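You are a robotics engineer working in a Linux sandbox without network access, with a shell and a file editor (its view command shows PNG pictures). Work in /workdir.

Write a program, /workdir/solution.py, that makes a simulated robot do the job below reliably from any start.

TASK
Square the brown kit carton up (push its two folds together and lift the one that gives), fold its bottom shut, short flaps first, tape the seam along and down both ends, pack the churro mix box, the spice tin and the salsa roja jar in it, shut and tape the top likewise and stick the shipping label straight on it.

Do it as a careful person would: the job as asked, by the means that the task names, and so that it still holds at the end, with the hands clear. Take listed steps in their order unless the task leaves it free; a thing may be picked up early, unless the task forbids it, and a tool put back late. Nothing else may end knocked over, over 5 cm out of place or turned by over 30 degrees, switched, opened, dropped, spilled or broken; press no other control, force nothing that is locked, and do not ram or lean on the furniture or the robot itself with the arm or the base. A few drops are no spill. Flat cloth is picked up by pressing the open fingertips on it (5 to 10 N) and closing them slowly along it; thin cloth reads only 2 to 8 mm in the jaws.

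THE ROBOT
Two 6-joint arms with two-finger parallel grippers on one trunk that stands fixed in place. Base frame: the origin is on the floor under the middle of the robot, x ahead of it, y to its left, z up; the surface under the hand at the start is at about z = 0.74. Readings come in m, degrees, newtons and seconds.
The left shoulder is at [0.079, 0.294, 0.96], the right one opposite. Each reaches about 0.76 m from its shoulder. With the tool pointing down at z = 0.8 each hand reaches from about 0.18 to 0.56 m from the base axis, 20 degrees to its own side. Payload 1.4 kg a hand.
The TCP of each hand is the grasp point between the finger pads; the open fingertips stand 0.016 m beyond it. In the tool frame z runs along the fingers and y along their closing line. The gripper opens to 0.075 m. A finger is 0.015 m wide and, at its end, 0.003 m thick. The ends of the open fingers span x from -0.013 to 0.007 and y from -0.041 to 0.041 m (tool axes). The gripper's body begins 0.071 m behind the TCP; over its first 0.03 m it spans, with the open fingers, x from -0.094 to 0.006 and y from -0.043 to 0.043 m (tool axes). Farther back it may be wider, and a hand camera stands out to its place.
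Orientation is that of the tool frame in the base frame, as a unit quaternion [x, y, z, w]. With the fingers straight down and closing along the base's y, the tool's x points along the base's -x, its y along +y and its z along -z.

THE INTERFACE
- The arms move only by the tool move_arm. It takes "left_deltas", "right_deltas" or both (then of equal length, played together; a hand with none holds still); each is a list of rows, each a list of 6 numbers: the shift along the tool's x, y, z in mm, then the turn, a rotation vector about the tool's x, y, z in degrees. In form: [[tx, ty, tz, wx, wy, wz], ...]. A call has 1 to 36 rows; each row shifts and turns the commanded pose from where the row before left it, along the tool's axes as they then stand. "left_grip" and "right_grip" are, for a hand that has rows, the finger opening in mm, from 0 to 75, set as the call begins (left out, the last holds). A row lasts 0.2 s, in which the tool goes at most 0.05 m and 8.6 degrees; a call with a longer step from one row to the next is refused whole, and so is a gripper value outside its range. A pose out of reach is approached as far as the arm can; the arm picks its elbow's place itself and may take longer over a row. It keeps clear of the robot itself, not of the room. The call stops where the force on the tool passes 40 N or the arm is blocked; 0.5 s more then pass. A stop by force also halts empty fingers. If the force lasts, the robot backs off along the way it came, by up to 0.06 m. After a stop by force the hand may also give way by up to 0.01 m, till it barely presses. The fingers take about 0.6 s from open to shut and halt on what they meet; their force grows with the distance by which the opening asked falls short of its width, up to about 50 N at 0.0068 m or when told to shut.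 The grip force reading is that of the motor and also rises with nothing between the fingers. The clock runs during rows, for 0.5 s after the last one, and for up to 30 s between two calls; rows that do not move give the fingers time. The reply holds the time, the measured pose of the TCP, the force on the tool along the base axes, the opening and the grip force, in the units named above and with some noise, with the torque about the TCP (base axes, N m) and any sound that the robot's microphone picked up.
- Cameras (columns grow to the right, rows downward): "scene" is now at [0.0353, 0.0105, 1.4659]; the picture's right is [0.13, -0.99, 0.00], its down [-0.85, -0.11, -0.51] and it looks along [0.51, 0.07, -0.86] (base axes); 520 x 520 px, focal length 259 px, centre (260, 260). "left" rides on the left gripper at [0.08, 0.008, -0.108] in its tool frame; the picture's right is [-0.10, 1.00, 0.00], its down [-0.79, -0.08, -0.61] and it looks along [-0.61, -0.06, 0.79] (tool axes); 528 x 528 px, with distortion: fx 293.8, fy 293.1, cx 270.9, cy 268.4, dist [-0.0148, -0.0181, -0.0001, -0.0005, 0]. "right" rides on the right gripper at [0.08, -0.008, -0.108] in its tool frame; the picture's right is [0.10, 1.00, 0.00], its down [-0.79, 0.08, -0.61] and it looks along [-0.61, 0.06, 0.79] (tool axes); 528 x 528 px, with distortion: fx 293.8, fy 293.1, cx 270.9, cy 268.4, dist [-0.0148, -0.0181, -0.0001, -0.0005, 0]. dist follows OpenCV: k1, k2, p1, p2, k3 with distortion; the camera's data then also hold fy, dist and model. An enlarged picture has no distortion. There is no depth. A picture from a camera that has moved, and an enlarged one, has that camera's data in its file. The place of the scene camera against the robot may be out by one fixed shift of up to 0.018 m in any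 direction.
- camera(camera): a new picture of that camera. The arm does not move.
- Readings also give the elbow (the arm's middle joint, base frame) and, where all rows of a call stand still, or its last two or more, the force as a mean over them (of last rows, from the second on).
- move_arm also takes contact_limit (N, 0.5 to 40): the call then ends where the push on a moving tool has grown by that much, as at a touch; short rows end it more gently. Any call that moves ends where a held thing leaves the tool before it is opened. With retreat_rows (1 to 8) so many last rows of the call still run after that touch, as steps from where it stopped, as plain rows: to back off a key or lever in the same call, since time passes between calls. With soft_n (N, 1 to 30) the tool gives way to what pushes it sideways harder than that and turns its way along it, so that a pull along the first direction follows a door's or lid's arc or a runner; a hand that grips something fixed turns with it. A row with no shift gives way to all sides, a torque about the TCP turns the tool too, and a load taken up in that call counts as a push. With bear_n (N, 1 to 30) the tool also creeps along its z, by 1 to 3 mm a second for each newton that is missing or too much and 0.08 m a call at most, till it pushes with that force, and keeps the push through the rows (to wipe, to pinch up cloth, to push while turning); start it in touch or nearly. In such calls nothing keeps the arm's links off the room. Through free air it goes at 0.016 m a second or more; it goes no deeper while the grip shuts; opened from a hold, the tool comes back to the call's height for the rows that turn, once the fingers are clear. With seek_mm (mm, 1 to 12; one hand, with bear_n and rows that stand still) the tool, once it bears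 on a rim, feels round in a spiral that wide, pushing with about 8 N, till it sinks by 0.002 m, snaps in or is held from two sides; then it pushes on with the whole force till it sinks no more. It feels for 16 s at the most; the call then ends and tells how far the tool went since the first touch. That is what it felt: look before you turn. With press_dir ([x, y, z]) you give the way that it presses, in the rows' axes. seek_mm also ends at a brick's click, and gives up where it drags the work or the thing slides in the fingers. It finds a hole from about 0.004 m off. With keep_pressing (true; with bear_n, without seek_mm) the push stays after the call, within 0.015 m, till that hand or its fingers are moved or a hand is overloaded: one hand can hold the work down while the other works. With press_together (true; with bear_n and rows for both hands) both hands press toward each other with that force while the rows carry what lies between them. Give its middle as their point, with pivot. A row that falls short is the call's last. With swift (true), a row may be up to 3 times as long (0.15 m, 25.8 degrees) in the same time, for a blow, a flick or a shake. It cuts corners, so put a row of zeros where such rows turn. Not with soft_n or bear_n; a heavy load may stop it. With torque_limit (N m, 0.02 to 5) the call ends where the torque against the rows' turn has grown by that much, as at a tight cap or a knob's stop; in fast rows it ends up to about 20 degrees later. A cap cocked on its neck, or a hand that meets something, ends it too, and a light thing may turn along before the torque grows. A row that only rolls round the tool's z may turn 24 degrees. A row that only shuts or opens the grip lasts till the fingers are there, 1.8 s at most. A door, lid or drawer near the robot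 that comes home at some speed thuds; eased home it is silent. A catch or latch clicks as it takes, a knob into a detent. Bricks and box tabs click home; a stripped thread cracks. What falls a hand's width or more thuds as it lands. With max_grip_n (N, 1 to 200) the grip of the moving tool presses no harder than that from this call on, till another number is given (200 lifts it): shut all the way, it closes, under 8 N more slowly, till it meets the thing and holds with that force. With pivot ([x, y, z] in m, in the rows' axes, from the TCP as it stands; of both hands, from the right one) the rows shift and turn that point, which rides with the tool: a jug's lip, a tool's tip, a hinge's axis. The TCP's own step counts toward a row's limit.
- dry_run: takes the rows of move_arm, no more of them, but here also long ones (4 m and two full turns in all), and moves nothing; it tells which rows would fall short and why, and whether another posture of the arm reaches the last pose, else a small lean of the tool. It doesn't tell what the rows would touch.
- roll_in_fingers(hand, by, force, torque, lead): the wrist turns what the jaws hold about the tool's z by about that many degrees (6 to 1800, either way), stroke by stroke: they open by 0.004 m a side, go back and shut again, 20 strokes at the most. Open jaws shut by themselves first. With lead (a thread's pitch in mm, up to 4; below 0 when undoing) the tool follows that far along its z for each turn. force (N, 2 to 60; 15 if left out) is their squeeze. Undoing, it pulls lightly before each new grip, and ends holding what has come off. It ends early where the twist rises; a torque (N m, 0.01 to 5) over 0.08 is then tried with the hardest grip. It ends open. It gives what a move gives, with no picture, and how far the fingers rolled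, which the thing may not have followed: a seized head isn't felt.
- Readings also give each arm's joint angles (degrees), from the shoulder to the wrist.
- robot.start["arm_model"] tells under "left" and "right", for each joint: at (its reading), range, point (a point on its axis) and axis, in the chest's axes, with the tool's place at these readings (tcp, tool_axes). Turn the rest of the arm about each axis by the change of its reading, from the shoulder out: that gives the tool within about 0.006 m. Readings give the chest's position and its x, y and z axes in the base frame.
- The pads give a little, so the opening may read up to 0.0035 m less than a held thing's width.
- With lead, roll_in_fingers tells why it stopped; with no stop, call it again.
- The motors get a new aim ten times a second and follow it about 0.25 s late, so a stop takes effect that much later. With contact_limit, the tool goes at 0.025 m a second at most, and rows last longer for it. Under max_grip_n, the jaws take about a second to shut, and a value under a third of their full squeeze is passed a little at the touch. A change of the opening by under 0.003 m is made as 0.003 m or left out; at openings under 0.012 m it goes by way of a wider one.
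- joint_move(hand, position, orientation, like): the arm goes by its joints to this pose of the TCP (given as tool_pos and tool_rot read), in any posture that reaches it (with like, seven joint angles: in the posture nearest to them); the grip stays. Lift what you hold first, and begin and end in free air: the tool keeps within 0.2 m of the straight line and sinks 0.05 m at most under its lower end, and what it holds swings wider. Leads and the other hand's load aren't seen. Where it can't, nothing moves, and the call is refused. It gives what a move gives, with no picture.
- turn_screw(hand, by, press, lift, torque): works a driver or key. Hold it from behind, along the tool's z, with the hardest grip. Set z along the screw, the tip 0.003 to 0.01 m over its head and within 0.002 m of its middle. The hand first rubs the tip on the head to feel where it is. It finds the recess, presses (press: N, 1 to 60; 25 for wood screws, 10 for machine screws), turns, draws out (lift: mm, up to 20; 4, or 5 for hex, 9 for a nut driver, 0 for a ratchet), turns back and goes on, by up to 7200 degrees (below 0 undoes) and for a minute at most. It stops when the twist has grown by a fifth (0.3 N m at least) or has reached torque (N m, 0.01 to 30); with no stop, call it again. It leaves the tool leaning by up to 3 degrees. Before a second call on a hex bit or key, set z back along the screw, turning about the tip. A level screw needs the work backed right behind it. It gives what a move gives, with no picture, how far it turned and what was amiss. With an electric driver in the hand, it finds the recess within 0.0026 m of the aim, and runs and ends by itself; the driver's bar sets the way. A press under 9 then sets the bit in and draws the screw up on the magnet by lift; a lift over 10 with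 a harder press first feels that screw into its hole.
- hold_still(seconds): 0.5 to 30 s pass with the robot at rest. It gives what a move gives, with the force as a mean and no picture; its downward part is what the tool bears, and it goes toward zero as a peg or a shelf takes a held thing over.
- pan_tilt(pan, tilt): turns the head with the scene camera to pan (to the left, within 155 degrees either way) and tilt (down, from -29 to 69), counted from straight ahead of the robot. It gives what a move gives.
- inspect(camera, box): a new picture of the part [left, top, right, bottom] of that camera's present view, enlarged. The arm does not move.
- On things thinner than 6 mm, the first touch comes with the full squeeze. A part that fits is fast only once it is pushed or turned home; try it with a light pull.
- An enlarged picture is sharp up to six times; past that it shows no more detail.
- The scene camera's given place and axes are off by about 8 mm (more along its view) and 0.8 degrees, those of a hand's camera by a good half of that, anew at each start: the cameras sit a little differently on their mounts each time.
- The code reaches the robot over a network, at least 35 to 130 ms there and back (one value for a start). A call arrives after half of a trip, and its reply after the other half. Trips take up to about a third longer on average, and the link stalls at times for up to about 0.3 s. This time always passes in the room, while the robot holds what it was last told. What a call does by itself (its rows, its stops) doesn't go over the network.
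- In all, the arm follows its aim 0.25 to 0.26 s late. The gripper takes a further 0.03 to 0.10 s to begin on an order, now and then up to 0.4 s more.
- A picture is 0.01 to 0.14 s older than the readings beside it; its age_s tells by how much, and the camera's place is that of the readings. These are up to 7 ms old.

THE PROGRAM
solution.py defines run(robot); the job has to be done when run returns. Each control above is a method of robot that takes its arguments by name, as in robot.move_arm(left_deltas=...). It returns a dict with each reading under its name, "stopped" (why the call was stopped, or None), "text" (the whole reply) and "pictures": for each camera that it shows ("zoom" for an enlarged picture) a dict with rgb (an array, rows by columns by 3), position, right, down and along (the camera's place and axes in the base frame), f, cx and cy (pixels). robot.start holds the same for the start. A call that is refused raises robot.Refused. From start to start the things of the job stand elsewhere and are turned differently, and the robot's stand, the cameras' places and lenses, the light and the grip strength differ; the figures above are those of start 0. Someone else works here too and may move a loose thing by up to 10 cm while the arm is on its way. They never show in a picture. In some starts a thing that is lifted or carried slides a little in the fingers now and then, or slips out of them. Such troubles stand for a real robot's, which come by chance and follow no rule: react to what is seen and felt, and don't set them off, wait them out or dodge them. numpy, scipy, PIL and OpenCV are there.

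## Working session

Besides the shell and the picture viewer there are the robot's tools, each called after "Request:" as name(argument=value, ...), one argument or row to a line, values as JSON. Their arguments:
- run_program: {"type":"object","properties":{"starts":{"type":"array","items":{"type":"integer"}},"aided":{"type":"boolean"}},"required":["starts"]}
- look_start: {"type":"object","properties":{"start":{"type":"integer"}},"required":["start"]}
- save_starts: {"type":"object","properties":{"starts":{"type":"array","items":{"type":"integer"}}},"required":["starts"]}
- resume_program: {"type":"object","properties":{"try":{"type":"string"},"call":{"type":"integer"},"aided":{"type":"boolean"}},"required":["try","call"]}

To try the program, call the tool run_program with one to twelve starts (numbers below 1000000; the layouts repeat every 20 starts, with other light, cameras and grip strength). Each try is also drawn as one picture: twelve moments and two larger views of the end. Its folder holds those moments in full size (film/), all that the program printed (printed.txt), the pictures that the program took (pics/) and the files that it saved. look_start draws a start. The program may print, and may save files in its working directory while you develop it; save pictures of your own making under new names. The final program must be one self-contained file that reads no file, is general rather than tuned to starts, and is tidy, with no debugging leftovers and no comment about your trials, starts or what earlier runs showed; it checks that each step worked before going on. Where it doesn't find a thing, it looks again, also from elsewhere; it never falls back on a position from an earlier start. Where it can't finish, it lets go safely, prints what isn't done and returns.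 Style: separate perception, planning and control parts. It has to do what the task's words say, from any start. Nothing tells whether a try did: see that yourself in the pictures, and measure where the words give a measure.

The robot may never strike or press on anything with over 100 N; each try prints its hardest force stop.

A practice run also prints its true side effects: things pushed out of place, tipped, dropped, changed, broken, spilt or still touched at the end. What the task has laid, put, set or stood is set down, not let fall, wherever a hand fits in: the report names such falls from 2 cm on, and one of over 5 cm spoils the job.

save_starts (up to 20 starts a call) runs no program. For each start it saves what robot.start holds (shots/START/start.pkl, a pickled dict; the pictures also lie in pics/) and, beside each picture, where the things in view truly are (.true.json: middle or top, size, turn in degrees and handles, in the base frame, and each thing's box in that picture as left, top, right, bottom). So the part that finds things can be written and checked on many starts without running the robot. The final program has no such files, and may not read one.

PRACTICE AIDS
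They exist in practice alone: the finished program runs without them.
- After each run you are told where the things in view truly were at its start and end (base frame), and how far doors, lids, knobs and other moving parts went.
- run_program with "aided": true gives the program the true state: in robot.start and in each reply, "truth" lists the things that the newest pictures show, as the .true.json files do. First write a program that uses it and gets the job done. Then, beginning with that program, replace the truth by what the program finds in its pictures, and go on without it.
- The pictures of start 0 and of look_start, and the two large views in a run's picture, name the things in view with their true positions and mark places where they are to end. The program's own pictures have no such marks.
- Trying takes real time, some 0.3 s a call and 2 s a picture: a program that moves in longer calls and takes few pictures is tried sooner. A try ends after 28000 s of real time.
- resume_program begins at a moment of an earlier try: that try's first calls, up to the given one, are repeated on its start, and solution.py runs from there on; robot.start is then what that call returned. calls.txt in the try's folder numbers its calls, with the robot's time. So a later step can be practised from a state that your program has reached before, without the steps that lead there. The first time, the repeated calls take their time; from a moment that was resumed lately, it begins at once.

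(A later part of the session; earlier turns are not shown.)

```bash
cd /workdir; cat src/60_rig.py src/70_bench.py src/75_roller.py
```

```text
# ======================================================================================
# Control: the robot, moved in true (calibrated) poses
# ======================================================================================

ROW_TIME, ROW_SHIFT, ROW_TURN, ROWS_A_CALL = .2, .048, 8.2, 36
OVERREACH = np.array([.125, 24])  # a command much farther from the tool than this counts as a blocked arm


class Stopped(Failure):
    """The robot ended a move early."""


class Load:
    """What a hand carries: its name, its pose in the tool frame, its weight and where that acts."""

    def __init__(self, name, T, weight=0., middle=(0, 0, 0)):
        self.name, self.T, self.weight, self.middle = name, T, weight, apply(T, middle)


class Rig:
    def __init__(self, robot, room):
        self.robot, self.room, self.calibration = robot, room, Calibration()
        self.reply, self.read_poses, self.readings, self.widths = {}, {}, {}, {}
        self.read(robot.start)
        self.commanded = dict(self.read_poses)
        self.aims = {hand: Aim(self.tool(hand)) for hand in HANDS}
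        self.openings = dict(self.widths)
        self.loads = {hand: None for hand in HANDS}
        self.routes = {hand: [] for hand in HANDS}
        self.scene = robot.start["pictures"]["scene"]

    def read(self, reply):
        self.reply = reply
        for hand in HANDS:
            self.read_poses[hand] = pose(reply[hand + "_tool_pos"], Rotation.from_quat(reply[hand + "_tool_rot"]).as_matrix())
            self.readings[hand] = np.delete(reply[hand + "_joint angles"], 2)
            exact = inverse(hand, self.read_poses[hand])[0]
            if np.abs(exact - self.readings[hand]).max() < .5:
                self.readings[hand] = exact
            self.widths[hand] = reply[hand + "_gripper_width"]

    def angles(self, hand):
        return self.readings[hand] + self.calibration.offsets[hand]

    def tool(self, hand):
        return forward(hand, self.angles(hand))

    def balls(self, hand, width=None):
        load = self.loads[hand]
        carried = thing_balls(load.name, load.T) if load else NO_BALLS
        return np.vstack([hand_balls(self.widths[hand] if width is None else width), carried])

    def body(self, hand):
        return arm_balls(hand, self.angles(hand), self.balls(hand))

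    def recalibrate(self, calibration):
        self.calibration = calibration
        self.aims = {hand: Aim(self.tool(hand)) for hand in HANDS}

    def command_for(self, hand, q, aim=None):
        """The pose to command so that the arm comes to rest at the true angles q."""
        ahead = q - self.calibration.offsets[hand]
        if self.loads[hand]:
            ahead = ahead + give(hand, q, self.loads[hand].middle, self.loads[hand].weight * Z)
        if aim is not None and aim.force.any():
            yielding = give(hand, q, aim.at, aim.force)
            ahead = ahead + yielding / max(1, *gap(*forward(hand, np.array([q, q + yielding]))) / OVERREACH)
        return forward(hand, np.clip(ahead, LIMITS[:, 0] + .5, LIMITS[:, 1] - .5))

    def send(self, commands, openings=None, **options):
        """Plays lists of commanded poses, one per row."""
        count = max(len(poses) for poses in commands.values())
        for first in range(0, count, ROWS_A_CALL):
            call = dict(options)
            for hand, poses in commands.items():
                rows = []
                for k in range(first, min(count, first + ROWS_A_CALL)):
                    target = poses[min(k, len(poses) - 1)]
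                    step = inv(self.commanded[hand]) @ target
                    rows.append(np.r_[1000 * step[:3, 3], rotation_vector(step[:3, :3])].tolist())
                    self.commanded[hand] = target
                call[hand + "_deltas"] = rows
                if first == 0 and hand in (openings or {}):
                    self.openings[hand] = openings[hand]
                    call[hand + "_grip"] = 1000 * float(openings[hand])
            self.read(self.robot.move_arm(**call))
            stop = self.reply["stopped"]
            if stop:
                self.commanded = dict(self.read_poses)
                self.aims = {hand: Aim(self.tool(hand)) for hand in HANDS}
                raise Stopped(stop)

    def stroke(self, paths, speed=.12, turning=35, openings=None, wait=0., **options):
        """Takes the hands through their lists of aims or poses, in step and in straight lines."""
        paths = {hand: [a if isinstance(a, Aim) else Aim(a) for a in path] for hand, path in paths.items()}
        commands = {hand: [] for hand in paths}
        last, aims = dict(self.commanded), dict(self.aims)

        def command(hand, aim):
            return self.command_for(hand, reaching(hand, aim.T), aim)

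        for k in range(max(len(path) for path in paths.values())):
            goals = {hand: path[min(k, len(path) - 1)] for hand, path in paths.items()}
            ends = {hand: command(hand, aim) for hand, aim in goals.items()}
            spans = np.array([gap(last[hand], ends[hand]) for hand in paths]).max(0)
            count = max(1, int(np.ceil((spans / [speed, turning]).max() / ROW_TIME - .1)))
            for hand in paths:
                drift = inv(command(hand, aims[hand])) @ last[hand]
                for t in np.arange(1, count + 1) / count:
                    commands[hand].append(command(hand, aims[hand].toward(goals[hand], t)) @ between(drift, np.eye(4), t))
            last.update(ends)
            aims.update(goals)
        self.aims = aims
        rest = round(wait / ROW_TIME)
        self.send(self.paced({hand: poses + poses[-1:] * rest for hand, poses in commands.items()}), openings, **options)

    def paced(self, commands, factor=1):
        """Splits the rows that are too long."""
        result = {hand: [] for hand in commands}
        last = dict(self.commanded)
        for poses in zip(*commands.values()):
            spans = np.array([gap(last[hand], T) for hand, T in zip(commands, poses)]).max(0)
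            count = int((spans / [ROW_SHIFT, ROW_TURN]).max() / factor) + 1
            for hand, T in zip(commands, poses):
                result[hand] += [between(last[hand], T, (k + 1) / count) for k in range(count)]
                last[hand] = T
        return result

    def grip(self, openings, wait=.4, **options):
        self.send({hand: [self.commanded[hand]] * max(1, round(wait / ROW_TIME)) for hand in openings}, openings, **options)

    def pause(self, seconds):
        while seconds > .4:
            self.read(self.robot.hold_still(seconds=min(seconds, 30.)))
            seconds -= 30

    def travel(self, goals, openings=None):
        """Brings the hands to their poses through free air, together where they can."""
        changes = {hand: width for hand, width in (openings or {}).items() if abs(width - self.openings[hand]) > .001}
        if changes:
            self.grip(changes, .2, max_grip_n=200)
        solids = self.room.without()
        balls = {hand: self.balls(hand, changes.get(hand)) for hand in HANDS}
        targets = {hand: reaching(hand, T) for hand, T in goals.items()}
        for order in itertools.permutations(goals):
            at, routes = {hand: self.angles(hand) for hand in HANDS}, {}
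            try:
                for hand in order:
                    other = arm_balls(OTHER[hand], at[OTHER[hand]], balls[OTHER[hand]])
                    routes[hand] = find_route(hand, at[hand], targets[hand], balls[hand], solids, other, self.routes[hand])
                    at[hand] = targets[hand]
                break
            except Failure:
                if order[-1] == next(iter(goals)):
                    raise
        self.routes.update(routes)
        pace = 1 if any(self.loads[hand] for hand in goals) else 2
        rows = {hand: self.timed(hand, route, pace) for hand, route in routes.items()}
        if len(rows) == 2:
            first, second = order
            for delay in range(len(rows[first]) + 1):
                timing = {first: rows[first], second: rows[second][:1] * delay + rows[second]}
                count = max(len(q) for q in timing.values())
                timing = {hand: np.array(q + q[-1:] * (count - len(q))) for hand, q in timing.items()}
                if apart(*(arm_balls(hand, timing[hand], balls[hand]) for hand in HANDS)).min() > .03:
                    break
            rows = timing
        commands = {hand: [self.command_for(hand, q) for q in angles[1:]] for hand, angles in rows.items()}
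        self.aims.update({hand: Aim(T) for hand, T in goals.items()})
        self.send(self.paced(commands, pace), **({"swift": True} if pace > 1 else {}))
        for hand, T in goals.items():
            if (np.array(gap(self.tool(hand), T)) > np.array([.007, 2.5]) * (2 if self.loads[hand] else 1)).any():
                self.restate(hand)

    def restate(self, hand):
        """Gives the commanded pose outright; rows only add to it, and the robot loses it at every stop."""
        T = self.commanded[hand]
        with contextlib.suppress(self.robot.Refused):
            self.read(self.robot.joint_move(hand=hand, position=T[:3, 3].tolist(), like=list(self.reply[hand + "_joint angles"]),
                                            orientation=Rotation.from_matrix(T[:3, :3]).as_quat().tolist()))

    @staticmethod
    def timed(hand, route, pace):
        """The joint angles at each row of a route, slower around its corners."""
        rows = [route[0]]
        for a, b in zip(route, route[1:]):
            tools = forward(hand, np.linspace(a, b, 9))
            span = max((np.array(gap(p, q)) / [ROW_SHIFT, ROW_TURN]).max() for p, q in zip(tools, tools[1:])) * 8.3
            steps = np.ones(int(span / pace) + 1 + (pace > 1))
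            steps[[0, -1]] = 1 / pace
            rows += [a + (b - a) * t for t in np.cumsum(steps) / steps.sum()]
        return rows

    def settle(self, *hands, within=.002):
        """Moves hands that stand in free air by what they still lack to their aims."""
        commands = {}
        for hand in hands:
            lack = self.aims[hand].T @ inv(self.tool(hand))
            distance, angle = gap(self.aims[hand].T, self.tool(hand))
            if distance > within or angle > 1.5:
                commands[hand] = [lack @ self.commanded[hand]]
        if commands:
            self.send(self.paced(commands))

    def holds(self, hand):
        """Whether the jaws are still as far apart as their load keeps them."""
        load = self.loads[hand]
        return load is not None and (load.name == LABEL or abs(self.widths[hand] - gripped_width(load.name)) < .007)

    def idle(self, hand):
        return self.loads[hand] is None and not self.aims[hand].force.any()

    def lag(self, hand):
        """From where the aimed point of the tool is to where it should be."""
        aim = self.aims[hand]
        return apply(aim.T, aim.at) - apply(self.tool(hand), aim.at)

    def exerted(self, hand):
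        """The force that the aimed point of the tool exerts, judged by the yielding of the joints."""
        aim = self.aims[hand]
        return aim.force + np.linalg.solve(compliance(hand, self.angles(hand), aim.at), self.lag(hand))

    def heard(self, sound):
        return any(sound in line.partition("heard:")[2] for line in self.reply["text"].splitlines())

    def force_for(self, hand, shift):
        """The force that takes the aimed point of the tool most of this way against a steady resistance."""
        return np.linalg.solve(compliance(hand, self.angles(hand), self.aims[hand].at) + .001 * np.eye(3), shift)

    def face_table(self):
        """Turns the head, where the scene camera rides on it, to the middle of the table."""
        if "head pan, tilt" in self.robot.start:
            self.read(self.robot.pan_tilt(pan=-15, tilt=57))
            self.scene = self.robot.camera(camera="scene")["pictures"]["scene"]

    def view(self, camera, around=None, bare=()):
        """A new view; the scene camera's is enlarged to the given points. What a bare hand holds is not masked."""
        if around is None:
            picture = self.robot.camera(camera=camera)["pictures"][camera]
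        else:
            whole = View("scene", self.scene, picture_pose(self.scene) @ self.calibration.errors["scene"])
            uv, size = whole.project(around), np.array(whole.rgb.shape[1::-1])
            low, high = np.clip(uv.min(0), 0, size - 60), np.clip(uv.max(0), 60, size)
            picture = self.robot.inspect(camera="scene", box=[int(c) for c in (*low, *high)])["pictures"]["zoom"]
        view = View(camera, picture, picture_pose(picture))
        view.readings = dict(self.readings)
        view.mount = view.T if camera == "scene" else inv(self.read_poses[camera]) @ view.T
        view.T = self.calibration.camera_pose(view)
        for hand in HANDS:
            view.hide(*(arm_balls(hand, self.angles(hand), hand_balls(self.widths[hand])) if hand in bare else self.body(hand)))
        if camera == "scene" and np.linalg.norm(view.T[:2, 3]) > .2:
            view.hide(np.linspace([0, 0, .6], [0, 0, 1.45], 30), np.full(30, .035))
            view.hide(np.array([[.03, y, 1.47] for y in (-.05, 0, .05)]), np.full(3, .06))
        return view


# ======================================================================================
# Control: keeping track of the things on the table, and carrying them
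# ======================================================================================

SURE, LIKELY = .4, .3  # the least fits at which a thing counts as seen
NEAR, FAR = (.02, .02, 8), (.12, .12, 30)


def planned(plan, score, what):
    if score <= -9:
        raise Failure(f"no way to {what}")
    return plan


class Bench:
    def __init__(self, robot):
        self.room = Room()
        self.rig = Rig(robot, self.room)
        self.table = None
        self.carton = None
        self.poses, self.homes = {}, {}
        self.packed = {}  # poses in the carton
        self.lost = set()

    def rest(self, *hands):
        goals = {hand: rest_pose(hand) for hand in hands if gap(self.rig.tool(hand), rest_pose(hand))[0] > .04}
        if goals:
            self.rig.travel(goals)

    def idle_hands(self):
        return [hand for hand in HANDS if self.rig.idle(hand)]

    def overview(self):
        return [self.rig.view("scene", CORNERS * [.3, .24, .04] + [.5, y, TABLE + .04]) for y in (.25, -.17, -.6)]

    def survey(self):
        """Finds all things and calibrates the arms and cameras on them."""
        rig, room = self.rig, self.room
        room.solids["unknown"] = UNKNOWN
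        rig.face_table()
        rig.travel({hand: rest_pose(hand) for hand in HANDS}, dict.fromkeys(HANDS, OPEN))
        views = self.overview()
        self.table, (carton, fit) = find_table(views), find_flat_carton(views)
        if fit < .15:
            raise Failure("the flat carton is not to be seen")
        carton = carton.place
        found = {name: find_thing(views, name, whereabouts(name, carton, self.table)) for name in SHAPES}
        looks = [look_poses(hand, apply(planar(*carton, TABLE), [.075 - .11 * SIDE[hand], 0, 0]), room.without(), 5)
                 for hand in HANDS]
        for poses in zip(*looks):
            rig.travel(dict(zip(HANDS, poses)))
            views += [rig.view(hand) for hand in HANDS]
        calibration, carton, places, share = calibrate(views, carton, {n: p for n, (p, q) in found.items() if q > SURE})
        if share < .6:
            raise Failure("the cameras do not agree on the things' places")
        rig.recalibrate(calibration)
        self.table = find_table(views[:3])
        room.solids[LEAFLET] = leaflet_solids(find_leaflet(views[:3], carton)[0])
        self.note_carton(Carton(carton, corner=FLAT))
        self.poses = {}
        for name, place in places.items():
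            self.confirm(name, views, resting(name, *place))
        for name in sorted(set(SHAPES) - set(self.poses)):
            self.find(name, whereabouts(name, carton, self.table), views)
        room.solids["feeder"] = [solid(self.poses[LABEL], FEEDER_SIZE, FEEDER_MIDDLE)]
        del room.solids["unknown"]

    def note(self, name, T):
        self.poses[name], self.room.solids[name] = T, thing_solids(name, T)
        self.lost.discard(name)

    def note_carton(self, carton):
        self.carton, self.room.solids["carton"] = carton, sheets(carton.faces())

    def sight_carton(self, *guesses):
        """The best fit of the carton in a new view, near the guesses or else far around them; the first is favoured."""
        views = [self.rig.view("scene", self.carton.T[:3, 3] + CORNERS * [.2, .25, .1])]
        fits = [fit_carton(views, guess, NEAR) for guess in guesses]
        if max(fit for _, fit in fits) < .5:
            fits += [fit_carton(views, guess, FAR) for guess in guesses]
        carton, fit = fits[np.argmax([fit + .04 * (k % len(guesses) == 0) for k, (_, fit) in enumerate(fits)])]
        skews = (-7, 7) if fit < .5 and carton.loose and carton.corner > 70 else ()
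        return max([(carton, fit)] + [fit_carton(views, carton.but(corner=carton.corner + skew), NEAR) for skew in skews],
                   key=lambda found: found[1])

    def see_carton(self, *other_guesses):
        """Measures the carton, with the idle hands out of the way where they hide too much of it."""
        carton, fit = self.sight_carton(self.carton, *other_guesses)
        if fit < SURE and self.idle_hands():
            self.rest(*self.idle_hands())
            carton, fit = self.sight_carton(self.carton, *other_guesses)
        if fit > LIKELY:
            self.note_carton(carton)
        return fit > LIKELY

    def expect_carton(self):
        """Makes sure that the carton has stayed in its place while the hands came to it."""
        carton, fit = self.sight_carton(self.carton)
        if fit > SURE and carton.off(self.carton.place) > .016:
            self.note_carton(carton)
            raise Failure("the carton is not where it was")

    def confirm(self, name, views, T):
        """Whether the views show the thing about at this pose; if so, its true pose is noted."""
        place, fit = fit_thing(views, name, place_of(T), (.012, .012, 8))
        if fit > SURE:
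            self.note(name, resting(name, *place))
        return fit > SURE

    def find(self, name, where=None, views=()):
        """Looks for a thing with the scene camera, then with the idle hands from above."""
        rig, where = self.rig, where or on_table(self.table)
        others = [apply(T, ROLL * (other == GUN)) for other, T in self.poses.items()
                  if other != name and other in self.room.solids]

        def allowed(x, y):
            return np.all([where(x, y)] + [np.hypot(x - p[0], y - p[1]) > .035 for p in others], 0)

        if not views:
            self.rest(*self.idle_hands())
        views = list(views) or self.overview()
        lookouts = [(hand, np.array([self.table[0] + depth, SIDE[hand] * y, TABLE]))
                    for hand in sorted(self.idle_hands(), reverse=name == GUN)
                    for depth, y in ((.15, .15), (.25, .05), (.15, .35 if hand == LEFT else .5))]
        for hand, target in [(None, None)] + lookouts:
            if hand:
                self.rest(*set(self.idle_hands()) - {hand})
                rig.travel({hand: look_poses(hand, target, self.room.without(), 1)[0]})
                views.append(rig.view(hand))
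            place, fit = max((find_thing(some, name, allowed) for some in (views, views[-1:])), key=lambda found: found[1])
            if fit > SURE:
                return self.note(name, resting(name, *place))
        raise Failure(f"the {name} is not to be seen")

    def take(self, hand, name, grasp):
        """Picks a thing up; false if it is not where it was or is missed."""
        rig = self.rig
        rig.travel({hand: backed(self.poses[name] @ grasp, APPROACH)}, {hand: OPEN})
        if not self.confirm(name, [rig.view(hand)], self.poses[name]):
            return False
        at = self.poses[name] @ grasp
        rig.stroke({hand: [backed(at, .045), at]}, wait=.2)
        if gap(rig.tool(hand), at)[0] < .012:
            rig.grip({hand: 0}, max_grip_n=SQUEEZES[name])
            if abs(rig.widths[hand] - gripped_width(name)) < .006:
                del self.room.solids[name]
                self.homes.setdefault(name, self.poses[name])
                rig.loads[hand] = Load(name, inv(rig.tool(hand)) @ self.poses[name], WEIGHTS[name], ROLL * (name == GUN))
                rig.stroke({hand: [shifted(at, (.05 if name == GUN else .02) * Z)]})
                return True
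        rig.grip({hand: OPEN}, max_grip_n=200)
        rig.stroke({hand: [backed(at, APPROACH)]})
        return False

    def put(self, hand, goal):
        """Sets what the hand holds down at the goal and backs away."""
        rig, load = self.rig, self.rig.loads[hand]
        at = goal @ inv(load.T)
        rig.travel({hand: shifted(at, (.04 if load.name == GUN else .02) * Z)})
        rig.stroke({hand: [shifted(at, -.002 * Z)]}, speed=.08)
        if not rig.holds(hand):
            raise Failure(f"the {load.name} has slipped out of the fingers")
        rig.loads[hand] = None
        rig.stroke({hand: [at]})
        rig.grip({hand: OPEN}, max_grip_n=200)
        self.note(load.name, resting(load.name, *place_of(rig.tool(hand) @ load.T)))
        rig.stroke({hand: [backed(at, APPROACH)]}, speed=.2)
        if not self.confirm(load.name, [rig.view(hand)], self.poses[load.name]):
            self.find(load.name)

    def carry(self, name, choose, hands=HANDS):
        """Carries a thing to the best of the goals; choose() gives these and their costs."""
        for _ in range(3):
            hand, grasp, goal = plan_transfer(name, self.poses[name], *choose(), self.room.without(name), hands)
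            self.rest(*set(self.idle_hands()) - {hand})
            if self.take(hand, name, grasp):
                return self.put(hand, goal)
            self.find(name)
        raise Failure(f"the {name} could not be picked up")

    def back_off(self):
        """Draws the hands back from whatever they touch, each the way that gains it most room."""
        rig, solids = self.rig, self.room.without()
        for hand in HANDS:
            if rig.loads[hand] and not rig.holds(hand):
                self.lost.add(rig.loads[hand].name)
                rig.loads[hand] = None
            if not rig.loads[hand] and rig.openings[hand] < rig.widths[hand] - .0015:
                rig.grip({hand: min(rig.widths[hand] + .015, OPEN)}, max_grip_n=200)
        rig.stroke({hand: [rig.tool(hand)] for hand in HANDS})
        for _ in range(3):
            paths = {}
            for hand in HANDS:
                T = rig.tool(hand)
                ways = unit([Z, -T[:3, 2], Z - T[:3, 2], Z - T[:3, 2] + SIDE[hand] * Y - X])
                margin, room = ease(hand, np.array([T] + [shifted(T, .045 * way) for way in ways]), rig.balls(hand), solids)
                if room[0] < .025 and (margin[1:] > 0).any():
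                    paths[hand] = [shifted(T, .045 * ways[room[1:].argmax()])]
            if paths:
                rig.stroke(paths, speed=.08)

    def let_go(self):
        """Frees the hands, sets down what they hold and takes them to their rests."""
        self.back_off()
        for hand in HANDS:
            load = self.rig.loads[hand]
            if load and load.name != LABEL:
                self.put(hand, self.poses[load.name])
        self.rest(*HANDS)


# ======================================================================================
# Control: the tape gun's roller
# ======================================================================================

LAYING = 6.5  # the force with which tape is rolled on


class Roller:
    """Guides the roller along the tape's way. Sight and touch tell by how much it is off its reckoned place."""

    def __init__(self, rig, carton):
        self.rig, self.carton = rig, carton
        self.error, self.doubt = np.zeros(3), .012 ** 2 * np.eye(3)
        self.drag = 0.

    def learn(self, direction, value, noise):
        gain = self.doubt @ direction / (direction @ self.doubt @ direction + noise ** 2)
        self.error = self.error + gain * (value - self.error @ direction)
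        self.doubt = self.doubt - np.outer(gain, direction @ self.doubt)

    def sight(self):
        """Measures the gun with the scene camera; false if its hub is hidden."""
        gun = self.rig.tool(RIGHT) @ self.rig.loads[RIGHT].T
        view = self.rig.view("scene", apply(gun, HUB) + .06 * CORNERS, bare=[RIGHT])
        values, directions, fit = find_hub(view, gun)
        if fit > SURE:
            for direction, value in zip(directions, values):
                self.learn(direction, value, .002)
        return fit > SURE

    def aim(self, along, elevation, off=0., force=0., drag=0.):
        gun, push = on_seam(self.carton, along, elevation, off)
        held = self.rig.loads[RIGHT].T
        way = np.cross(push, gun[:3, 2])
        return Aim(shifted(gun, -self.error) @ inv(held), force * push + drag * way, apply(held, ROLLER))

    def glide(self, *steps, speed=.12):
        """Takes the roller through places (along, elevation, off) without pressing."""
        self.rig.stroke({RIGHT: [self.aim(*step) for step in steps]}, speed=speed)

    def bear(self, along, elevation, force=LAYING, rolling=True):
        """Rolls to the place under the force, or comes down on it; true if tape was heard to run."""
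        rig = self.rig
        rig.stroke({RIGHT: [self.aim(along, elevation, 0, force, rolling * self.drag)]}, speed=.1)
        gun, push = on_seam(self.carton, along, elevation)
        exerted = rig.exerted(RIGHT)
        self.doubt = self.doubt + .003 ** 2 * np.outer(push, push)
        if exerted @ push > 1.5:
            self.learn(push, (self.error + rig.lag(RIGHT)) @ push, .001)
        self.drag = np.clip(exerted @ np.cross(push, gun[:3, 2]), -1.5, 2.5)
        return rig.heard("rip")

    def stick(self, start, end, elevation):
        """Presses tape on a wall and rolls it on; true if it took."""
        ran = self.bear(start, elevation, rolling=False)
        if not ran:
            ran = self.bear(start, elevation, LAYING + 1.5, rolling=False)
        return self.bear(end, elevation) or ran
```

```bash
cd /workdir; head -c 29000 src/80_job.py
```

```text
# ======================================================================================
# Control: the steps of the job
# ======================================================================================

PINNING = 19.  # the force that holds flaps down and the carton in its place


def in_step(steps):
    """From a list of aims for both hands to a list for each hand."""
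    return {hand: [step[hand] for step in steps] for hand in HANDS}


def leaning_into(T, push, slack):
    """A fingertip that pushes sideways stays behind its reading by the slack of the wrist."""
    return shifted(T, slack * push * [1, 1, 0])


def effort(goals, start, turning=1 / 300):
    """A cost for carrying a thing from its start to each goal."""
    turns = wrap(np.degrees(np.arctan2(goals[:, 1, 0], goals[:, 0, 0])) - azimuth(start[:3, 0]))
    return 2 * np.linalg.norm(goals[:, :3, 3] - start[:3, 3], axis=1) + turning * np.abs(turns)


class Job(Bench):
    def __init__(self, robot):
        super().__init__(robot)
        self.places = None
        self.creased = False  # whether the upper short flaps stay level

    def fixtures(self):
        return self.room.without("carton", GUN, *GOODS)

    def weight(self):
        return CARTON_WEIGHT + sum(WEIGHTS[name] for name in self.packed)

    # ---- making room ----

    def parking(self, name, swept):
        """Places for one of the goods outside the swept part; best are those that will do until it is packed."""
        start, packing = self.poses[name], Carton(self.places.packing, ON_BOTTOM)
        goals = free_places(name, start[:2, 3], self.table, self.room.without(name, "table"), swept)
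        costs = effort(goals, start) - 4 * goals[:, 1, 3] + 2 * (self.places.late.room(name, goals) < .012)
        best = np.argsort(costs)[:400]
        goals, costs = goals[best], costs[best]
        if len(goals):
            solids = self.room.without(name, "carton") + sheets(packing.faces())
            picks = packing_picks(name, goals, *plan_packing_grasps(packing, name, []), solids).max((1, 2))
            costs = costs - np.clip(picks, -.5, 1.2)
        return goals, costs

    def clear(self, swept):
        """Moves the goods out of the swept part of the table, in whichever order works, and the gun if need be."""
        failure = None
        for name in 2 * sorted(set(GOODS) - set(self.packed), key=lambda name: -self.poses[name][1, 3]):
            if swept.room(name, self.poses[name]) < .004:
                try:
                    plan_transfer(name, self.poses[name], *self.parking(name, swept), self.room.without(name))
                except Failure as error:
                    failure = error
                    continue
                self.carry(name, lambda: self.parking(name, swept))
        if any(swept.room(name, self.poses[name]) < -.012 for name in set(GOODS) - set(self.packed)):
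            raise failure or Failure("the goods are in the way")
        if swept.hits(GUN, self.poses[GUN]):
            self.move_gun(swept)

    def handiness(self, poses):
        """The merit of taking the gun with the grasp for taping, at each of these poses."""
        solids = self.room.without(GUN, "carton") + sheets(Carton(self.places.taping, ON_FLAPS).faces())
        return handling(RIGHT, poses, TAPING_GRASP[None], solids)[:, 0]

    def move_gun(self, swept):
        """Lays the gun clear of the swept part, and handy for taping if it can."""
        def choose():
            goals = free_places(GUN, self.poses[GUN][:2, 3], self.table, self.room.without(GUN, "table"), swept, .35)
            handy, room = self.handiness(goals), self.places.late.room(GUN, goals)
            return goals, effort(goals, self.poses[GUN]) + 1.5 * (handy < .4) - np.clip(handy, -2, .8) / 2 - 15 * np.minimum(room, .02)

        self.carry(GUN, choose, [RIGHT])

    def stage_gun(self):
        for _ in range(2):
            if self.handiness(self.poses[GUN][None])[0] < .15:
                self.move_gun(Swept(cartons=[self.carton, Carton(self.places.taping, ON_FLAPS)]))

    def return_gun(self):
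        """Lays the gun where it was taken from, by way of another place if no one grasp suits both."""
        def choose():
            shifts = np.array(list(itertools.product((-.012, 0, .012), (-.012, 0, .012), (-6, 0, 6))))
            goals = [resting(GUN, *(place_of(home) + shift)) for shift in shifts]
            stops = free_places(GUN, home[:2, 3], self.table, self.room.without(GUN, "table"), Swept(), .15)
            return np.array([*goals, *stops]), np.r_[np.abs(shifts) @ [15, 15, .03], 4 + 5 * effort(stops, home)]

        home = self.homes.get(GUN)
        for _ in range(4):
            if home is None or all(gap(self.poses[GUN] @ pose(point), home @ pose(point))[0] < .03 for point in (0 * X, ROLL)):
                return
            self.carry(GUN, choose, [RIGHT])
        raise Failure("the tape gun is not back in its place")

    # ---- squaring ----

    def slide_flat(self, goal):
        """Draws the flat carton to the goal under the fingertips."""
        rig = self.rig
        strokes, width = planned(*plan_sliding(self.carton, goal, self.table, self.room.without("carton")), "reach the flat carton")
        self.rest(*set(HANDS) - set(strokes))
        rig.travel({hand: shifted(poses[0], .03 * Z) for hand, poses in strokes.items()}, dict.fromkeys(strokes, width))
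        self.expect_carton()
        for hand, poses in strokes.items():
            force = 5 * (.4 * unit(poses[-1][:3, 3] - poses[0][:3, 3]) - Z)
            strokes[hand] = [poses[0], Aim(poses[0], -5 * Z), *(Aim(T, force) for T in poses[1:]), poses[-1], shifted(poses[-1], .03 * Z)]
        rig.stroke(strokes, speed=.08)
        self.note_carton(goal)
        self.rest(*strokes)
        self.see_carton()

    def square_up(self):
        """Makes room, brings the flat carton within reach of both hands and squares it."""
        if self.carton.corner > 76:
            return
        if self.places is None or self.carton.corner < 12 and self.carton.off(self.places.flat) > .03 < self.carton.off(self.places.squaring):
            self.places = Places(self.carton.but(corner=FLAT), self.table, self.fixtures(), self.room.solids[GUN])
        places = self.places
        self.clear(places.early)
        for slides in range(4):
            (styles, score), = plan_squaring([self.carton.place], self.table, self.room.without("carton"))
            near = self.carton.off(places.squaring) < .025 + .01 * slides and abs(self.carton.place[2] - places.squaring[2]) < 4 + 2 * slides
            if score > places.squaring_score - .4 * (1 + slides) and near or self.carton.corner > 12 and score > 0:
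                return self.square(styles)
            self.slide_flat(Carton(places.squaring, corner=FLAT))
        raise Failure("the flat carton does not come to its place")

    def break_open(self, styles):
        """Feels for the table beside both folds, pushes the carton against the left fingertip and lifts the right fold."""
        rig, carton = self.rig, self.carton
        floors = dict.fromkeys(HANDS, 0.)

        def on_floor(*steps):
            return in_step([{hand: Aim(shifted(aim.T, floors[hand] * Z), aim.force, aim.at) for hand, aim in step.items()} for step in steps])

        rig.travel({hand: aim.T for hand, aim in skidding(carton, styles, .014, .04).items()}, {LEFT: 0, RIGHT: SKID})
        self.expect_carton()
        for _ in range(2):
            rig.stroke(on_floor(skidding(carton, styles, .014, 0, 0, 2.5)), speed=.08)
            floors = {hand: np.clip(floors[hand] - rig.lag(hand)[2], -.012, .012) for hand in HANDS}
        along = carton.ground[:3, 0]
        carton = carton.but(place=carton.place - (.014 + rig.lag(LEFT) @ along) * along)
        self.note_carton(carton)
        steps = [skidding(carton, styles, 0, 0, push, 2.5) for push in (0, 5, 8, 13)]
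        for step, up, push in zip(steps[2:], (.04, .05), (8, 13)):
            step[RIGHT] = fold_aim(carton, RIGHT, styles[RIGHT], .257, up, (-push, 0))
        rig.stroke(on_floor(*steps), speed=.04)

    def square(self, styles):
        """Raises the right fold and bends the corners past square until they stay so."""
        rig = self.rig
        if self.carton.corner < 12:
            self.break_open(styles)
            carton = self.carton
        else:
            carton = self.carton
            rig.travel({hand: aim.T for hand, aim in raising(carton, styles, carton.corner, 0, .02).items()}, {LEFT: 0, RIGHT: SKID})
            rig.stroke(in_step([raising(carton, styles, carton.corner, 0)]), speed=.06)
        rig.stroke(in_step([raising(carton, styles, max(corner, carton.corner), push) for corner, push in ((35, 13), (50, 9))]), speed=.06)
        if np.linalg.norm(np.subtract(*(apply(rig.tool(hand), FOLD_TIPS[hand]) for hand in HANDS))) > .35:
            raise Failure("the carton did not open")
        rig.stroke(in_step([raising(carton, styles, *step) for step in ((70, 5), (90, 3), (112, 3), (133, 3.5))]), speed=.08)
        rig.pause(5)
        steps = [raising(carton, styles, corner, 0, .018) for corner in (115, 95, 70)]
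        self.note_carton(Carton(carton.place))
        rig.stroke(in_step(steps + [{hand: backed(aim.T, .04) for hand, aim in steps[-1].items()}]), speed=.15)
        self.see_carton(*self.other_states())
        if self.carton.corner <= 76:
            raise Failure("the carton does not stay square")

    # ---- turning ----

    def turn(self, goal, angle):
        """Takes the carton by its ends, rolls it about its length and sets it down at the goal."""
        rig, start = self.rig, self.carton
        poses, lengthwise, width = planned(*plan_turning(start, goal, angle, self.room.without("carton")), "turn the carton")
        squeeze = SQUEEZE + len(self.packed)

        def aims(k, off=0., push=0., lift=0.):
            return {hand: Aim(shifted(poses[hand][k], -SIDE[hand] * off * lengthwise[k]), SIDE[hand] * push * lengthwise[k] + lift * Z)
                    for hand in HANDS}

        rig.travel({hand: aim.T for hand, aim in aims(0, .025).items()}, {LEFT: width, RIGHT: 0})
        self.expect_carton()
        rig.stroke(in_step([aims(0), aims(0, 0, squeeze)]), speed=.06)
        if abs((rig.lag(LEFT) - rig.lag(RIGHT)) @ lengthwise[0]) > .022:
            raise Failure("the hands did not meet the carton's ends")
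        rig.stroke(in_step([aims(k, 0, squeeze, self.weight() / 2) for k in range(1, len(lengthwise) - 1)] + [aims(-1, 0, squeeze)]), speed=.1)
        self.note_carton(goal)
        rig.stroke(in_step([aims(-1), aims(-1, .03)]), speed=.08)
        if not self.see_carton(*[start.but(place=goal.place)] * bool(angle)) or self.carton.stance != goal.stance:
            raise Failure("the carton did not turn")

    def grip_flap(self, hand, T):
        self.rig.stroke({hand: [T]})
        self.rig.grip({hand: 0}, max_grip_n=200)
        if not .0012 < self.rig.widths[hand] < .008:
            raise Failure("the jaws missed a flap")

    def lead(self, goal, plan, force):
        """Takes the carton by a flap and leads it to the goal, with a force for its weight or friction."""
        rig, start = self.rig, self.carton
        hand, (*poses, entry, exit) = planned(*plan, "take the carton by a flap")
        self.rest(OTHER[hand])
        rig.travel({hand: entry}, {hand: LEADING_GAP})
        self.expect_carton()
        self.grip_flap(hand, poses[0])
        rig.stroke({hand: [*(Aim(T, force) for T in poses[1:-1]), poses[-1]]}, speed=.1)
        self.note_carton(goal)
        rig.grip({hand: LEADING_GAP})
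        rig.stroke({hand: [exit]}, speed=.2)
        if not self.see_carton(*[start.but(place=goal.place)] * (start.stance != goal.stance)) or self.carton.stance != goal.stance:
            raise Failure("the carton did not follow the hand")

    def shift(self, place, within=.02):
        """Slides the carton to a place, by a flap or else between both hands."""
        for tries in range(3):
            if self.carton.off(place) > within + .008 * tries:
                goal = self.carton.but(place=place)
                plan = plan_leading(self.carton, goal, self.room.without("carton"))
                if plan[1] > -9 or self.carton.loose and self.carton.short.min() < 80:
                    self.lead(goal, plan, self.weight() / 2 * unit(goal.T[:3, 3] - self.carton.T[:3, 3]))
                else:
                    self.turn(goal, 0)

    def roll_up(self, handy):
        """Stands the lying carton on its far end, after sliding it to the handy place or near it if need be."""
        solids = self.room.without("carton")

        def score(place):
            goal = self.carton.but(place=place)
            leading = plan_leading(self.carton, goal, solids)[1] + .5 if goal.loose else 1
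            return min(self.places.upright(goal, solids)[1], leading, 100 * clearance(surface_points(goal.faces()), .005, solids[1:]))

        if self.places.upright(self.carton, solids)[1] < -.3:
            self.shift(max(handy + np.array([(0, 0, 0), (.02, -.04, -5), (.04, -.08, -5), (.04, 0, 0)]), key=score), .012)
        goal = self.places.upright(self.carton, solids)[0]
        self.lead(goal, plan_standing(self.carton, goal, solids), self.weight() * Z)

    def stand_up(self):
        """Stands the squared carton bottom up."""
        if self.carton.stance == LYING:
            self.square_up()
            self.roll_up(self.places.squaring + DRIFT)

    def turn_over(self):
        """Stands the carton on its taped bottom, in two quarter turns."""
        lying = Carton(self.places.turning, short=90, long=90)
        if self.carton.stance == ON_FLAPS:
            self.clear(self.places.turning_over_sweep(self.fixtures(), self.room.solids[GUN]))
            if plan_turning(self.carton, lying, -90, self.room.without("carton"))[1] < .1:
                self.shift(lying.place, .012)
            self.turn(lying, -90)
        if self.carton.stance == LYING:
            self.roll_up(lying.place)

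    # ---- folding and taping ----

    def fold(self, hand, poses, pushes, backing):
        """Folds a long flap step by step as it gives. The other hand may back the carton, and then feels how far it sways."""
        rig, other, across = self.rig, OTHER[hand], self.carton.lid[:3, 1]
        rig.stroke({hand: poses[:1], **({other: [backing]} if backing else {})})
        origin, sway, force, k = rig.lag(other), np.zeros(3), 6.5 * pushes[1], 1
        for _ in range(len(poses) + 7):
            paths = {hand: [Aim(shifted(leaning_into(poses[k], pushes[k], .007), sway), force)]}
            if backing:
                paths[other] = [Aim(backing.T, backing.force - np.clip(force @ across, -4.5, 4.5) * across)]
            rig.stroke(paths, speed=.1)
            swayed = bool(backing) * (origin - rig.lag(other)) @ across * across
            lag, sway = rig.lag(hand) + swayed - sway, swayed
            if k == len(poses) - 1:
                return sway
            force = force + rig.force_for(hand, lag)
            pushing, aside = np.clip(force @ pushes[k], 6, 14), force - force @ pushes[k] * pushes[k]
            k += int(lag @ pushes[k] < .009 and abs(lag @ np.cross(pushes[k], self.carton.lid[:3, 0])) < .012)
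            force = pushing * pushes[k] + aside / max(1, np.linalg.norm(aside) / 4)
        raise Failure("a long flap does not give")

    def crease(self, wall):
        """Bends a short flap in between the jaws; the hand bears down through the carton's middle."""
        rig, carton = self.rig, self.carton
        hand, (*poses, entry, exit) = planned(*plan_creasing(carton, wall, self.room.without("carton")), "crease a short flap")
        self.rest(OTHER[hand])
        rig.travel({hand: entry}, {hand: LEADING_GAP})
        self.expect_carton()
        self.grip_flap(hand, poses[0])
        bending = [*poses[1:-1], between(*poses[-3:-1], 1.25)]
        self.note_carton(carton.but(short=np.where(np.equal(SHORT, wall), CREASED, carton.short)))
        rig.stroke({hand: [Aim(T, -3.5 * Z, apply(inv(T), carton.lid[:3, 3])) for T in bending]}, speed=.1, wait=2)
        rig.stroke({hand: poses[-1:]})
        rig.grip({hand: LEADING_GAP})
        rig.stroke({hand: [exit]}, speed=.2)
        if not self.see_carton() or abs(self.carton.corner - 90) > 14:
            raise Failure("the carton went askew under a short flap")

    def overbend_short_flaps(self):
        """Bends both short flaps far past level, since they spring back by two fifths."""
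        rig = self.rig
        poses, pushes = planned(*plan_overbending(self.carton, self.room.without("carton")), "fold the short flaps")
        rig.travel({hand: poses[hand][0] for hand in HANDS}, dict.fromkeys(HANDS, 0))
        self.expect_carton()
        rig.stroke({hand: [poses[hand][1], Aim(poses[hand][2], 1.5 * pushes[hand][2])] for hand in HANDS}, speed=.1)
        self.note_carton(self.carton.but(short=60))
        forces = np.full(2, 4.5)
        for k in (3, 4, 5, 6, 6):
            rig.stroke({hand: [Aim(leaning_into(poses[hand][k], pushes[hand][k], .018), force * pushes[hand][k])]
                        for hand, force in zip(HANDS, forces)}, speed=.1)
            forces = np.clip(forces + [rig.force_for(hand, rig.lag(hand)) @ pushes[hand][k] for hand in HANDS], 3, 8)
            forces = np.clip(forces, forces.mean() - .6, forces.mean() + .6)
        bent = all(rig.lag(hand) @ pushes[hand][6] < .014 for hand in HANDS)
        rig.pause(8)
        rig.stroke({hand: [*poses[hand][[5, 4, 3, 2, 1]], shifted(poses[hand][1], .04 * Z)] for hand in HANDS}, speed=.15)
        if not bent:
            raise Failure("the short flaps do not give")
        self.note_carton(self.carton.but(short=90))
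        self.see_carton()

    def fold_short_flaps(self):
        def score(place):
            carton, solids = self.carton.but(place=place), self.room.without("carton")
            return min([plan_overbending(carton, solids)[1]] + [plan_creasing(carton, wall, solids)[1] for wall in uncreased])

        while not self.creased:
            uncreased = [wall for wall, angle in zip(SHORT, self.carton.short) if angle < 15]
            if score(self.carton.place) < -.3:
                self.shift(max(self.places.folding, key=score))
            if uncreased:
                self.crease(uncreased[0])
            else:
                self.overbend_short_flaps()
                self.creased = True

    def shut_long_flaps(self):
        """Folds the far long flap and pins it, then folds the near one; the left hand stays on both."""
        rig, across = self.rig, self.carton.lid[:3, 1]
        grip, poses, pushes, spreading = planned(*plan_long_flaps(self.carton, self.room.without("carton")), "shut the long flaps")
        *far, above = poses[RIGHT]
        rig.travel({LEFT: shifted(grip, .055 * Z), RIGHT: above}, {LEFT: GRIPPING_GAP, RIGHT: 0})
        self.expect_carton()
        rig.stroke({LEFT: [grip]})
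        origin = rig.lag(LEFT)
        rig.grip({LEFT: .001}, max_grip_n=200)
        gripped, self.creased = rig.widths[LEFT] > .0015, False
        self.note_carton(self.carton.but(long=np.maximum(self.carton.long, (20, 0))))
        self.fold(RIGHT, far, pushes[RIGHT], Aim(grip, -4 * Z) if gripped else None)
        self.creased = True
        pin = Aim(rig.aims[RIGHT].T, -PINNING * Z)
        rig.stroke({LEFT: [grip], RIGHT: [pin]})
        drift = gripped * (origin - rig.lag(LEFT)) @ across * across
        self.note_carton(self.carton.but(place=self.carton.place + drift, long=np.maximum(self.carton.long, (50, 25))))
        *near, above = [shifted(T, drift) for T in poses[LEFT]]
        rig.grip({LEFT: .03})
        rig.stroke({LEFT: [shifted(grip, .055 * Z + drift)]}, speed=.15)
        rig.stroke({LEFT: [shifted(above, .03 * Z), above]}, speed=.2, turning=40, openings={LEFT: 0})
        drift = drift + self.fold(LEFT, near, pushes[LEFT], pin)
        self.note_carton(self.carton.but(long=50))
        spreading = [Aim(shifted(T, drift), -force * Z) for T, force in zip(spreading, (10, 11, 13, PINNING))]
        rig.stroke({LEFT: spreading[:2], RIGHT: [pin]})
        rig.stroke({LEFT: spreading[2:]}, openings={LEFT: HOLDING_GAP})
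        rig.stroke({RIGHT: [pin.T, shifted(pin.T, .04 * Z)]}, speed=.15)
        if abs(rig.lag(LEFT)[2]) > .012 or abs(rig.lag(LEFT) @ across) > .022:
            raise Failure("the long flaps do not lie flat")
        self.note_carton(self.carton.but(short=90, long=90))

    def take_gun(self):
        for _ in range(3):
            self.stage_gun()
            try:
                if self.take(RIGHT, GUN, TAPING_GRASP):
                    return
            except Stopped:
                self.rig.loads[RIGHT] = None
            self.find(GUN)
        raise Failure("the tape gun could not be picked up")

    def tape(self):
        """Runs one strip up the right wall, along the seam and down the left wall, and cuts it; true if it took."""
        rig = self.rig
        self.see_carton()
        roller, brink = Roller(rig, self.carton), END + BEND + .012
        rig.travel({RIGHT: roller.aim(-TAIL, FIRST_WALL, .035).T})
        for _ in range(3):
            roller.sight()
            roller.glide((-TAIL, FIRST_WALL, .012))
            if roller.stick(-TAIL, -brink, FIRST_WALL):
                break
            roller.glide((-brink, FIRST_WALL, .02), (-TAIL, FIRST_WALL, .035))
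        else:
            raise Failure("the tape did not take on the right wall")
        roller.glide((-brink, FIRST_WALL), (-END - BEND, 110, .008), (-END - BEND / 2, 106, .012), (-END + .016, 100, .012))
        roller.bear(-END + .016, 100, rolling=False)
        roller.bear(-.065, 95)
        roller.bear(-.02, 92)
        self.lift_left()
        ran = [roller.bear(along, elevation) for along, elevation in ((.02, 68), (.06, 40), (END - .014, LAST_WALL))]
        roller.glide((END - .014, LAST_WALL), (END + BEND / 2, LAST_WALL, .012), (brink, LAST_WALL, .012))
        hold = planned(*plan_taping(self.carton, self.room.without("carton")), "hold the carton against the roller")
        rig.travel({LEFT: shifted(hold, .03 * Z)}, {LEFT: 0})
        rig.stroke({LEFT: [hold, Aim(hold, -16 * Z)]})
        stuck = roller.stick(brink, TAIL, LAST_WALL)
        roller.glide((TAIL, LAST_WALL), (TAIL + .01, LAST_WALL, .008))
        self.lift_left()
        roller.glide((TAIL + .015, 40, .008), (TAIL + .015, 65, .02), (TAIL + .015, 65, .05))
        return any(ran) and stuck

    def lift_left(self):
        hold = self.rig.aims[LEFT].T
        self.rig.stroke({LEFT: [hold, shifted(hold, .04 * Z)]}, speed=.15)
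        self.rest(LEFT)

    def seal(self):
        """Folds the upper end shut, short flaps first, and tapes it."""
        self.stage_gun()
        self.fold_short_flaps()
        self.shift(self.places.taping, .025)
        self.shut_long_flaps()
        self.take_gun()
        taped = self.tape()
        self.put(RIGHT, self.poses[GUN])
        self.see_carton(self.carton.but(long=50))
        if not taped or self.carton.long.min() < 80:
            raise Failure("the tape does not hold the flaps")
        self.creased = False

    # ---- packing and labelling ----

    def pick_for_packing(self, name, beside):
        """Picks one of the goods up with a grasp that leaves room in the carton, after laying it handier if need be."""
        grips, rooms = plan_packing_grasps(self.carton, name, beside)

        def handier():
            goals = free_places(name, self.poses[name][:2, 3], self.table, self.room.without(name, "table"), Swept(cartons=[self.carton]))
            goals = goals[np.argsort(effort(goals, self.poses[name]) - 4 * goals[:, 1, 3])[:600]]
            picks = packing_picks(name, goals, grips, rooms, self.room.without(name)).max((1, 2))
            return goals[picks > -9], effort(goals[picks > -9], self.poses[name]) - picks[picks > -9]

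        for _ in range(4):
            scores = packing_picks(name, self.poses[name][None], grips, rooms, self.room.without(name))[0]
            side, k = np.unravel_index(scores.argmax(), scores.shape)
            if scores.max() <= -9:
                self.carry(name, handier)
            elif self.take(LEFT, name, symmetries(name)[side] @ grips[k]):
                self.rig.loads[LEFT].T = self.rig.loads[LEFT].T @ symmetries(name)[side]
                return grips[k]
            else:
                self.find(name)
        raise Failure(f"the {name} could not be picked up")

    def pack(self, name):
        """Sets one of the goods down on the carton's floor."""
        rig = self.rig
        if name in self.packed:
            return
        if self.carton.off(self.places.packing) > .05 or roominess(self.carton) < roominess(self.carton.but(place=self.places.packing)) - .002:
            self.shift(self.places.packing, .012)
        self.rest(RIGHT)
        beside = [s for other, T in self.packed.items() for s in thing_solids(other, self.carton.ground @ T)]
        grip = self.pick_for_packing(name, beside)
        self.see_carton()
        way = plan_packing_way(self.carton, name, grip, beside)
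        rig.travel({LEFT: way[-1]})
        self.expect_carton()
        for level, legs in ((5, way[5:4:-1]), (2, way[4:1:-1]), (0, way[1::-1])):
            rig.stroke({LEFT: legs}, speed=.09)
            if level == 2:
                rig.settle(LEFT)
            if rig.lag(LEFT)[2] < -.018:
                rig.stroke({LEFT: way[level + 1:]})
                raise Failure(f"the {name} does not go down into the carton")
        if not rig.holds(LEFT):
            raise Failure(f"the {name} has slipped out of the fingers")
        self.packed[name] = resting_in(name, inv(self.carton.ground) @ rig.tool(LEFT) @ rig.loads[LEFT].T)
        rig.loads[LEFT] = None
        rig.grip({LEFT: gripped_width(name) + .012}, max_grip_n=200)
        rig.stroke({LEFT: way[1:]}, speed=.15)

    def stick_label(self):
        """Takes the label by its overhang, lays it along the seam and presses it on."""
        rig = self.rig

        def plan(carton):
            return plan_label(self.poses[LABEL], carton, self.room.without(LABEL, "carton"))

        if plan(self.carton)[1] < .35:
            self.shift(max(self.places.labelling, key=lambda place: plan(self.carton.but(place=place))[1]))
        self.rest(RIGHT)
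        if not self.confirm(LABEL, [rig.view("scene", apply(self.poses[LABEL], CORNERS * .11))], self.poses[LABEL]):
            self.find(LABEL)
        pinch, held, spot, laying, taps = planned(*plan(self.carton), "stick the label on")
        rig.travel({LEFT: backed(self.poses[LABEL] @ pinch, .045)}, {LEFT: PINCH_GAP})
        pinch = self.poses[LABEL] @ pinch
        rig.settle(LEFT)
        rig.stroke({LEFT: [pinch]}, speed=.08)
        rig.grip({LEFT: 0}, wait=.6)
        del self.room.solids[LABEL]
        rig.stroke({LEFT: [shifted(pinch, .015 * Z), shifted(pinch, .07 * Z)]}, speed=.06)
        rig.loads[LEFT] = Load(LABEL, held)
        rig.travel({LEFT: laying[0]})
        rig.stroke({LEFT: laying[1:]}, speed=.05)
        rig.loads[LEFT] = None
        rig.travel({RIGHT: shifted(taps[0], .03 * Z)}, {RIGHT: .04})
        rig.stroke({RIGHT: [taps[0], Aim(taps[0], -TAPPING * Z)]}, speed=.08)
        rig.grip({LEFT: .008})
        away = shifted(laying[-1], -.03 * spot[:3, 1])
        rig.stroke({LEFT: [away, shifted(away, .04 * Z)]}, speed=.05)
        self.rest(LEFT)
        for width in (.056, .016):
            rig.stroke({RIGHT: [shifted(rig.aims[RIGHT].T, .012 * Z)]}, openings={RIGHT: width})
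            rig.stroke({RIGHT: [aim for T in taps for aim in (shifted(T, .01 * Z), T, Aim(T, -TAPPING * Z), Aim(T, -TAPPING * Z), shifted(T, .01 * Z))]})
            taps = taps[::-1]
        rig.stroke({RIGHT: [shifted(taps[0], .05 * Z)]})

    # ---- the whole job ----

    def other_states(self):
        """What else the carton may look like after a step that went amiss."""
        carton = self.carton
        if carton.stance == LYING and carton.loose:
            return [carton.but(corner=corner) for corner in (FLAT, 25, 45, 65, 90)] + [Carton(carton.place, ON_FLAPS)]
        if carton.stance == LYING:
            return [Carton(carton.place, ON_BOTTOM), Carton(carton.place, ON_FLAPS, short=90, long=90)]
        states = [carton.but(long=50)] * bool(carton.long.min() > 80)
        if carton.loose:
            return states + [Carton(carton.place, corner=corner) for corner in (60, 90) if carton.short.max() < 20]
        return states + [Carton(carton.place, short=90, long=90)] * (not self.packed)

    def recover(self):
        self.let_go()
        if self.places:
            self.see_carton(*self.other_states())
        for name in sorted(self.lost):
            self.find(name)

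    def attempt(self, step, *arguments):
        """Does a step, with a fresh look and a new beginning where it fails."""
        for left in (3, 2, 1, 0):
            try:
                if lef
```

```bash
cd /workdir; tail -c +29001 src/80_job.py; cat src/90_run.py
```

```text
t < 3:
                    self.recover()
                return step(*arguments)
            except Failure:
                if not left:
                    raise

    def steps(self):
        return [("finding the things", self.survey), ("squaring the carton", self.square_up),
                ("standing it bottom up", self.stand_up), ("shutting and taping its bottom", self.seal),
                ("turning it over", self.turn_over), *((f"packing the {name}", self.pack, name) for name in GOODS),
                ("shutting and taping its top", self.seal), ("sticking the label on", self.stick_label),
                ("putting the tape gun back", self.return_gun)]


def run(robot):
    job = Job(robot)
    steps = job.steps()
    try:
        while steps:
            job.attempt(*steps[0][1:])
            steps.pop(0)
    except (Failure, robot.Refused) as failure:
        print(f"Stopped because {failure}. Not done:", "; ".join(step[0] for step in steps))
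    for ending in (job.let_go, job.return_gun, job.let_go):
        try:
            ending()
        except (Failure, robot.Refused) as failure:
            print(f"Could not tidy up: {failure}")
```

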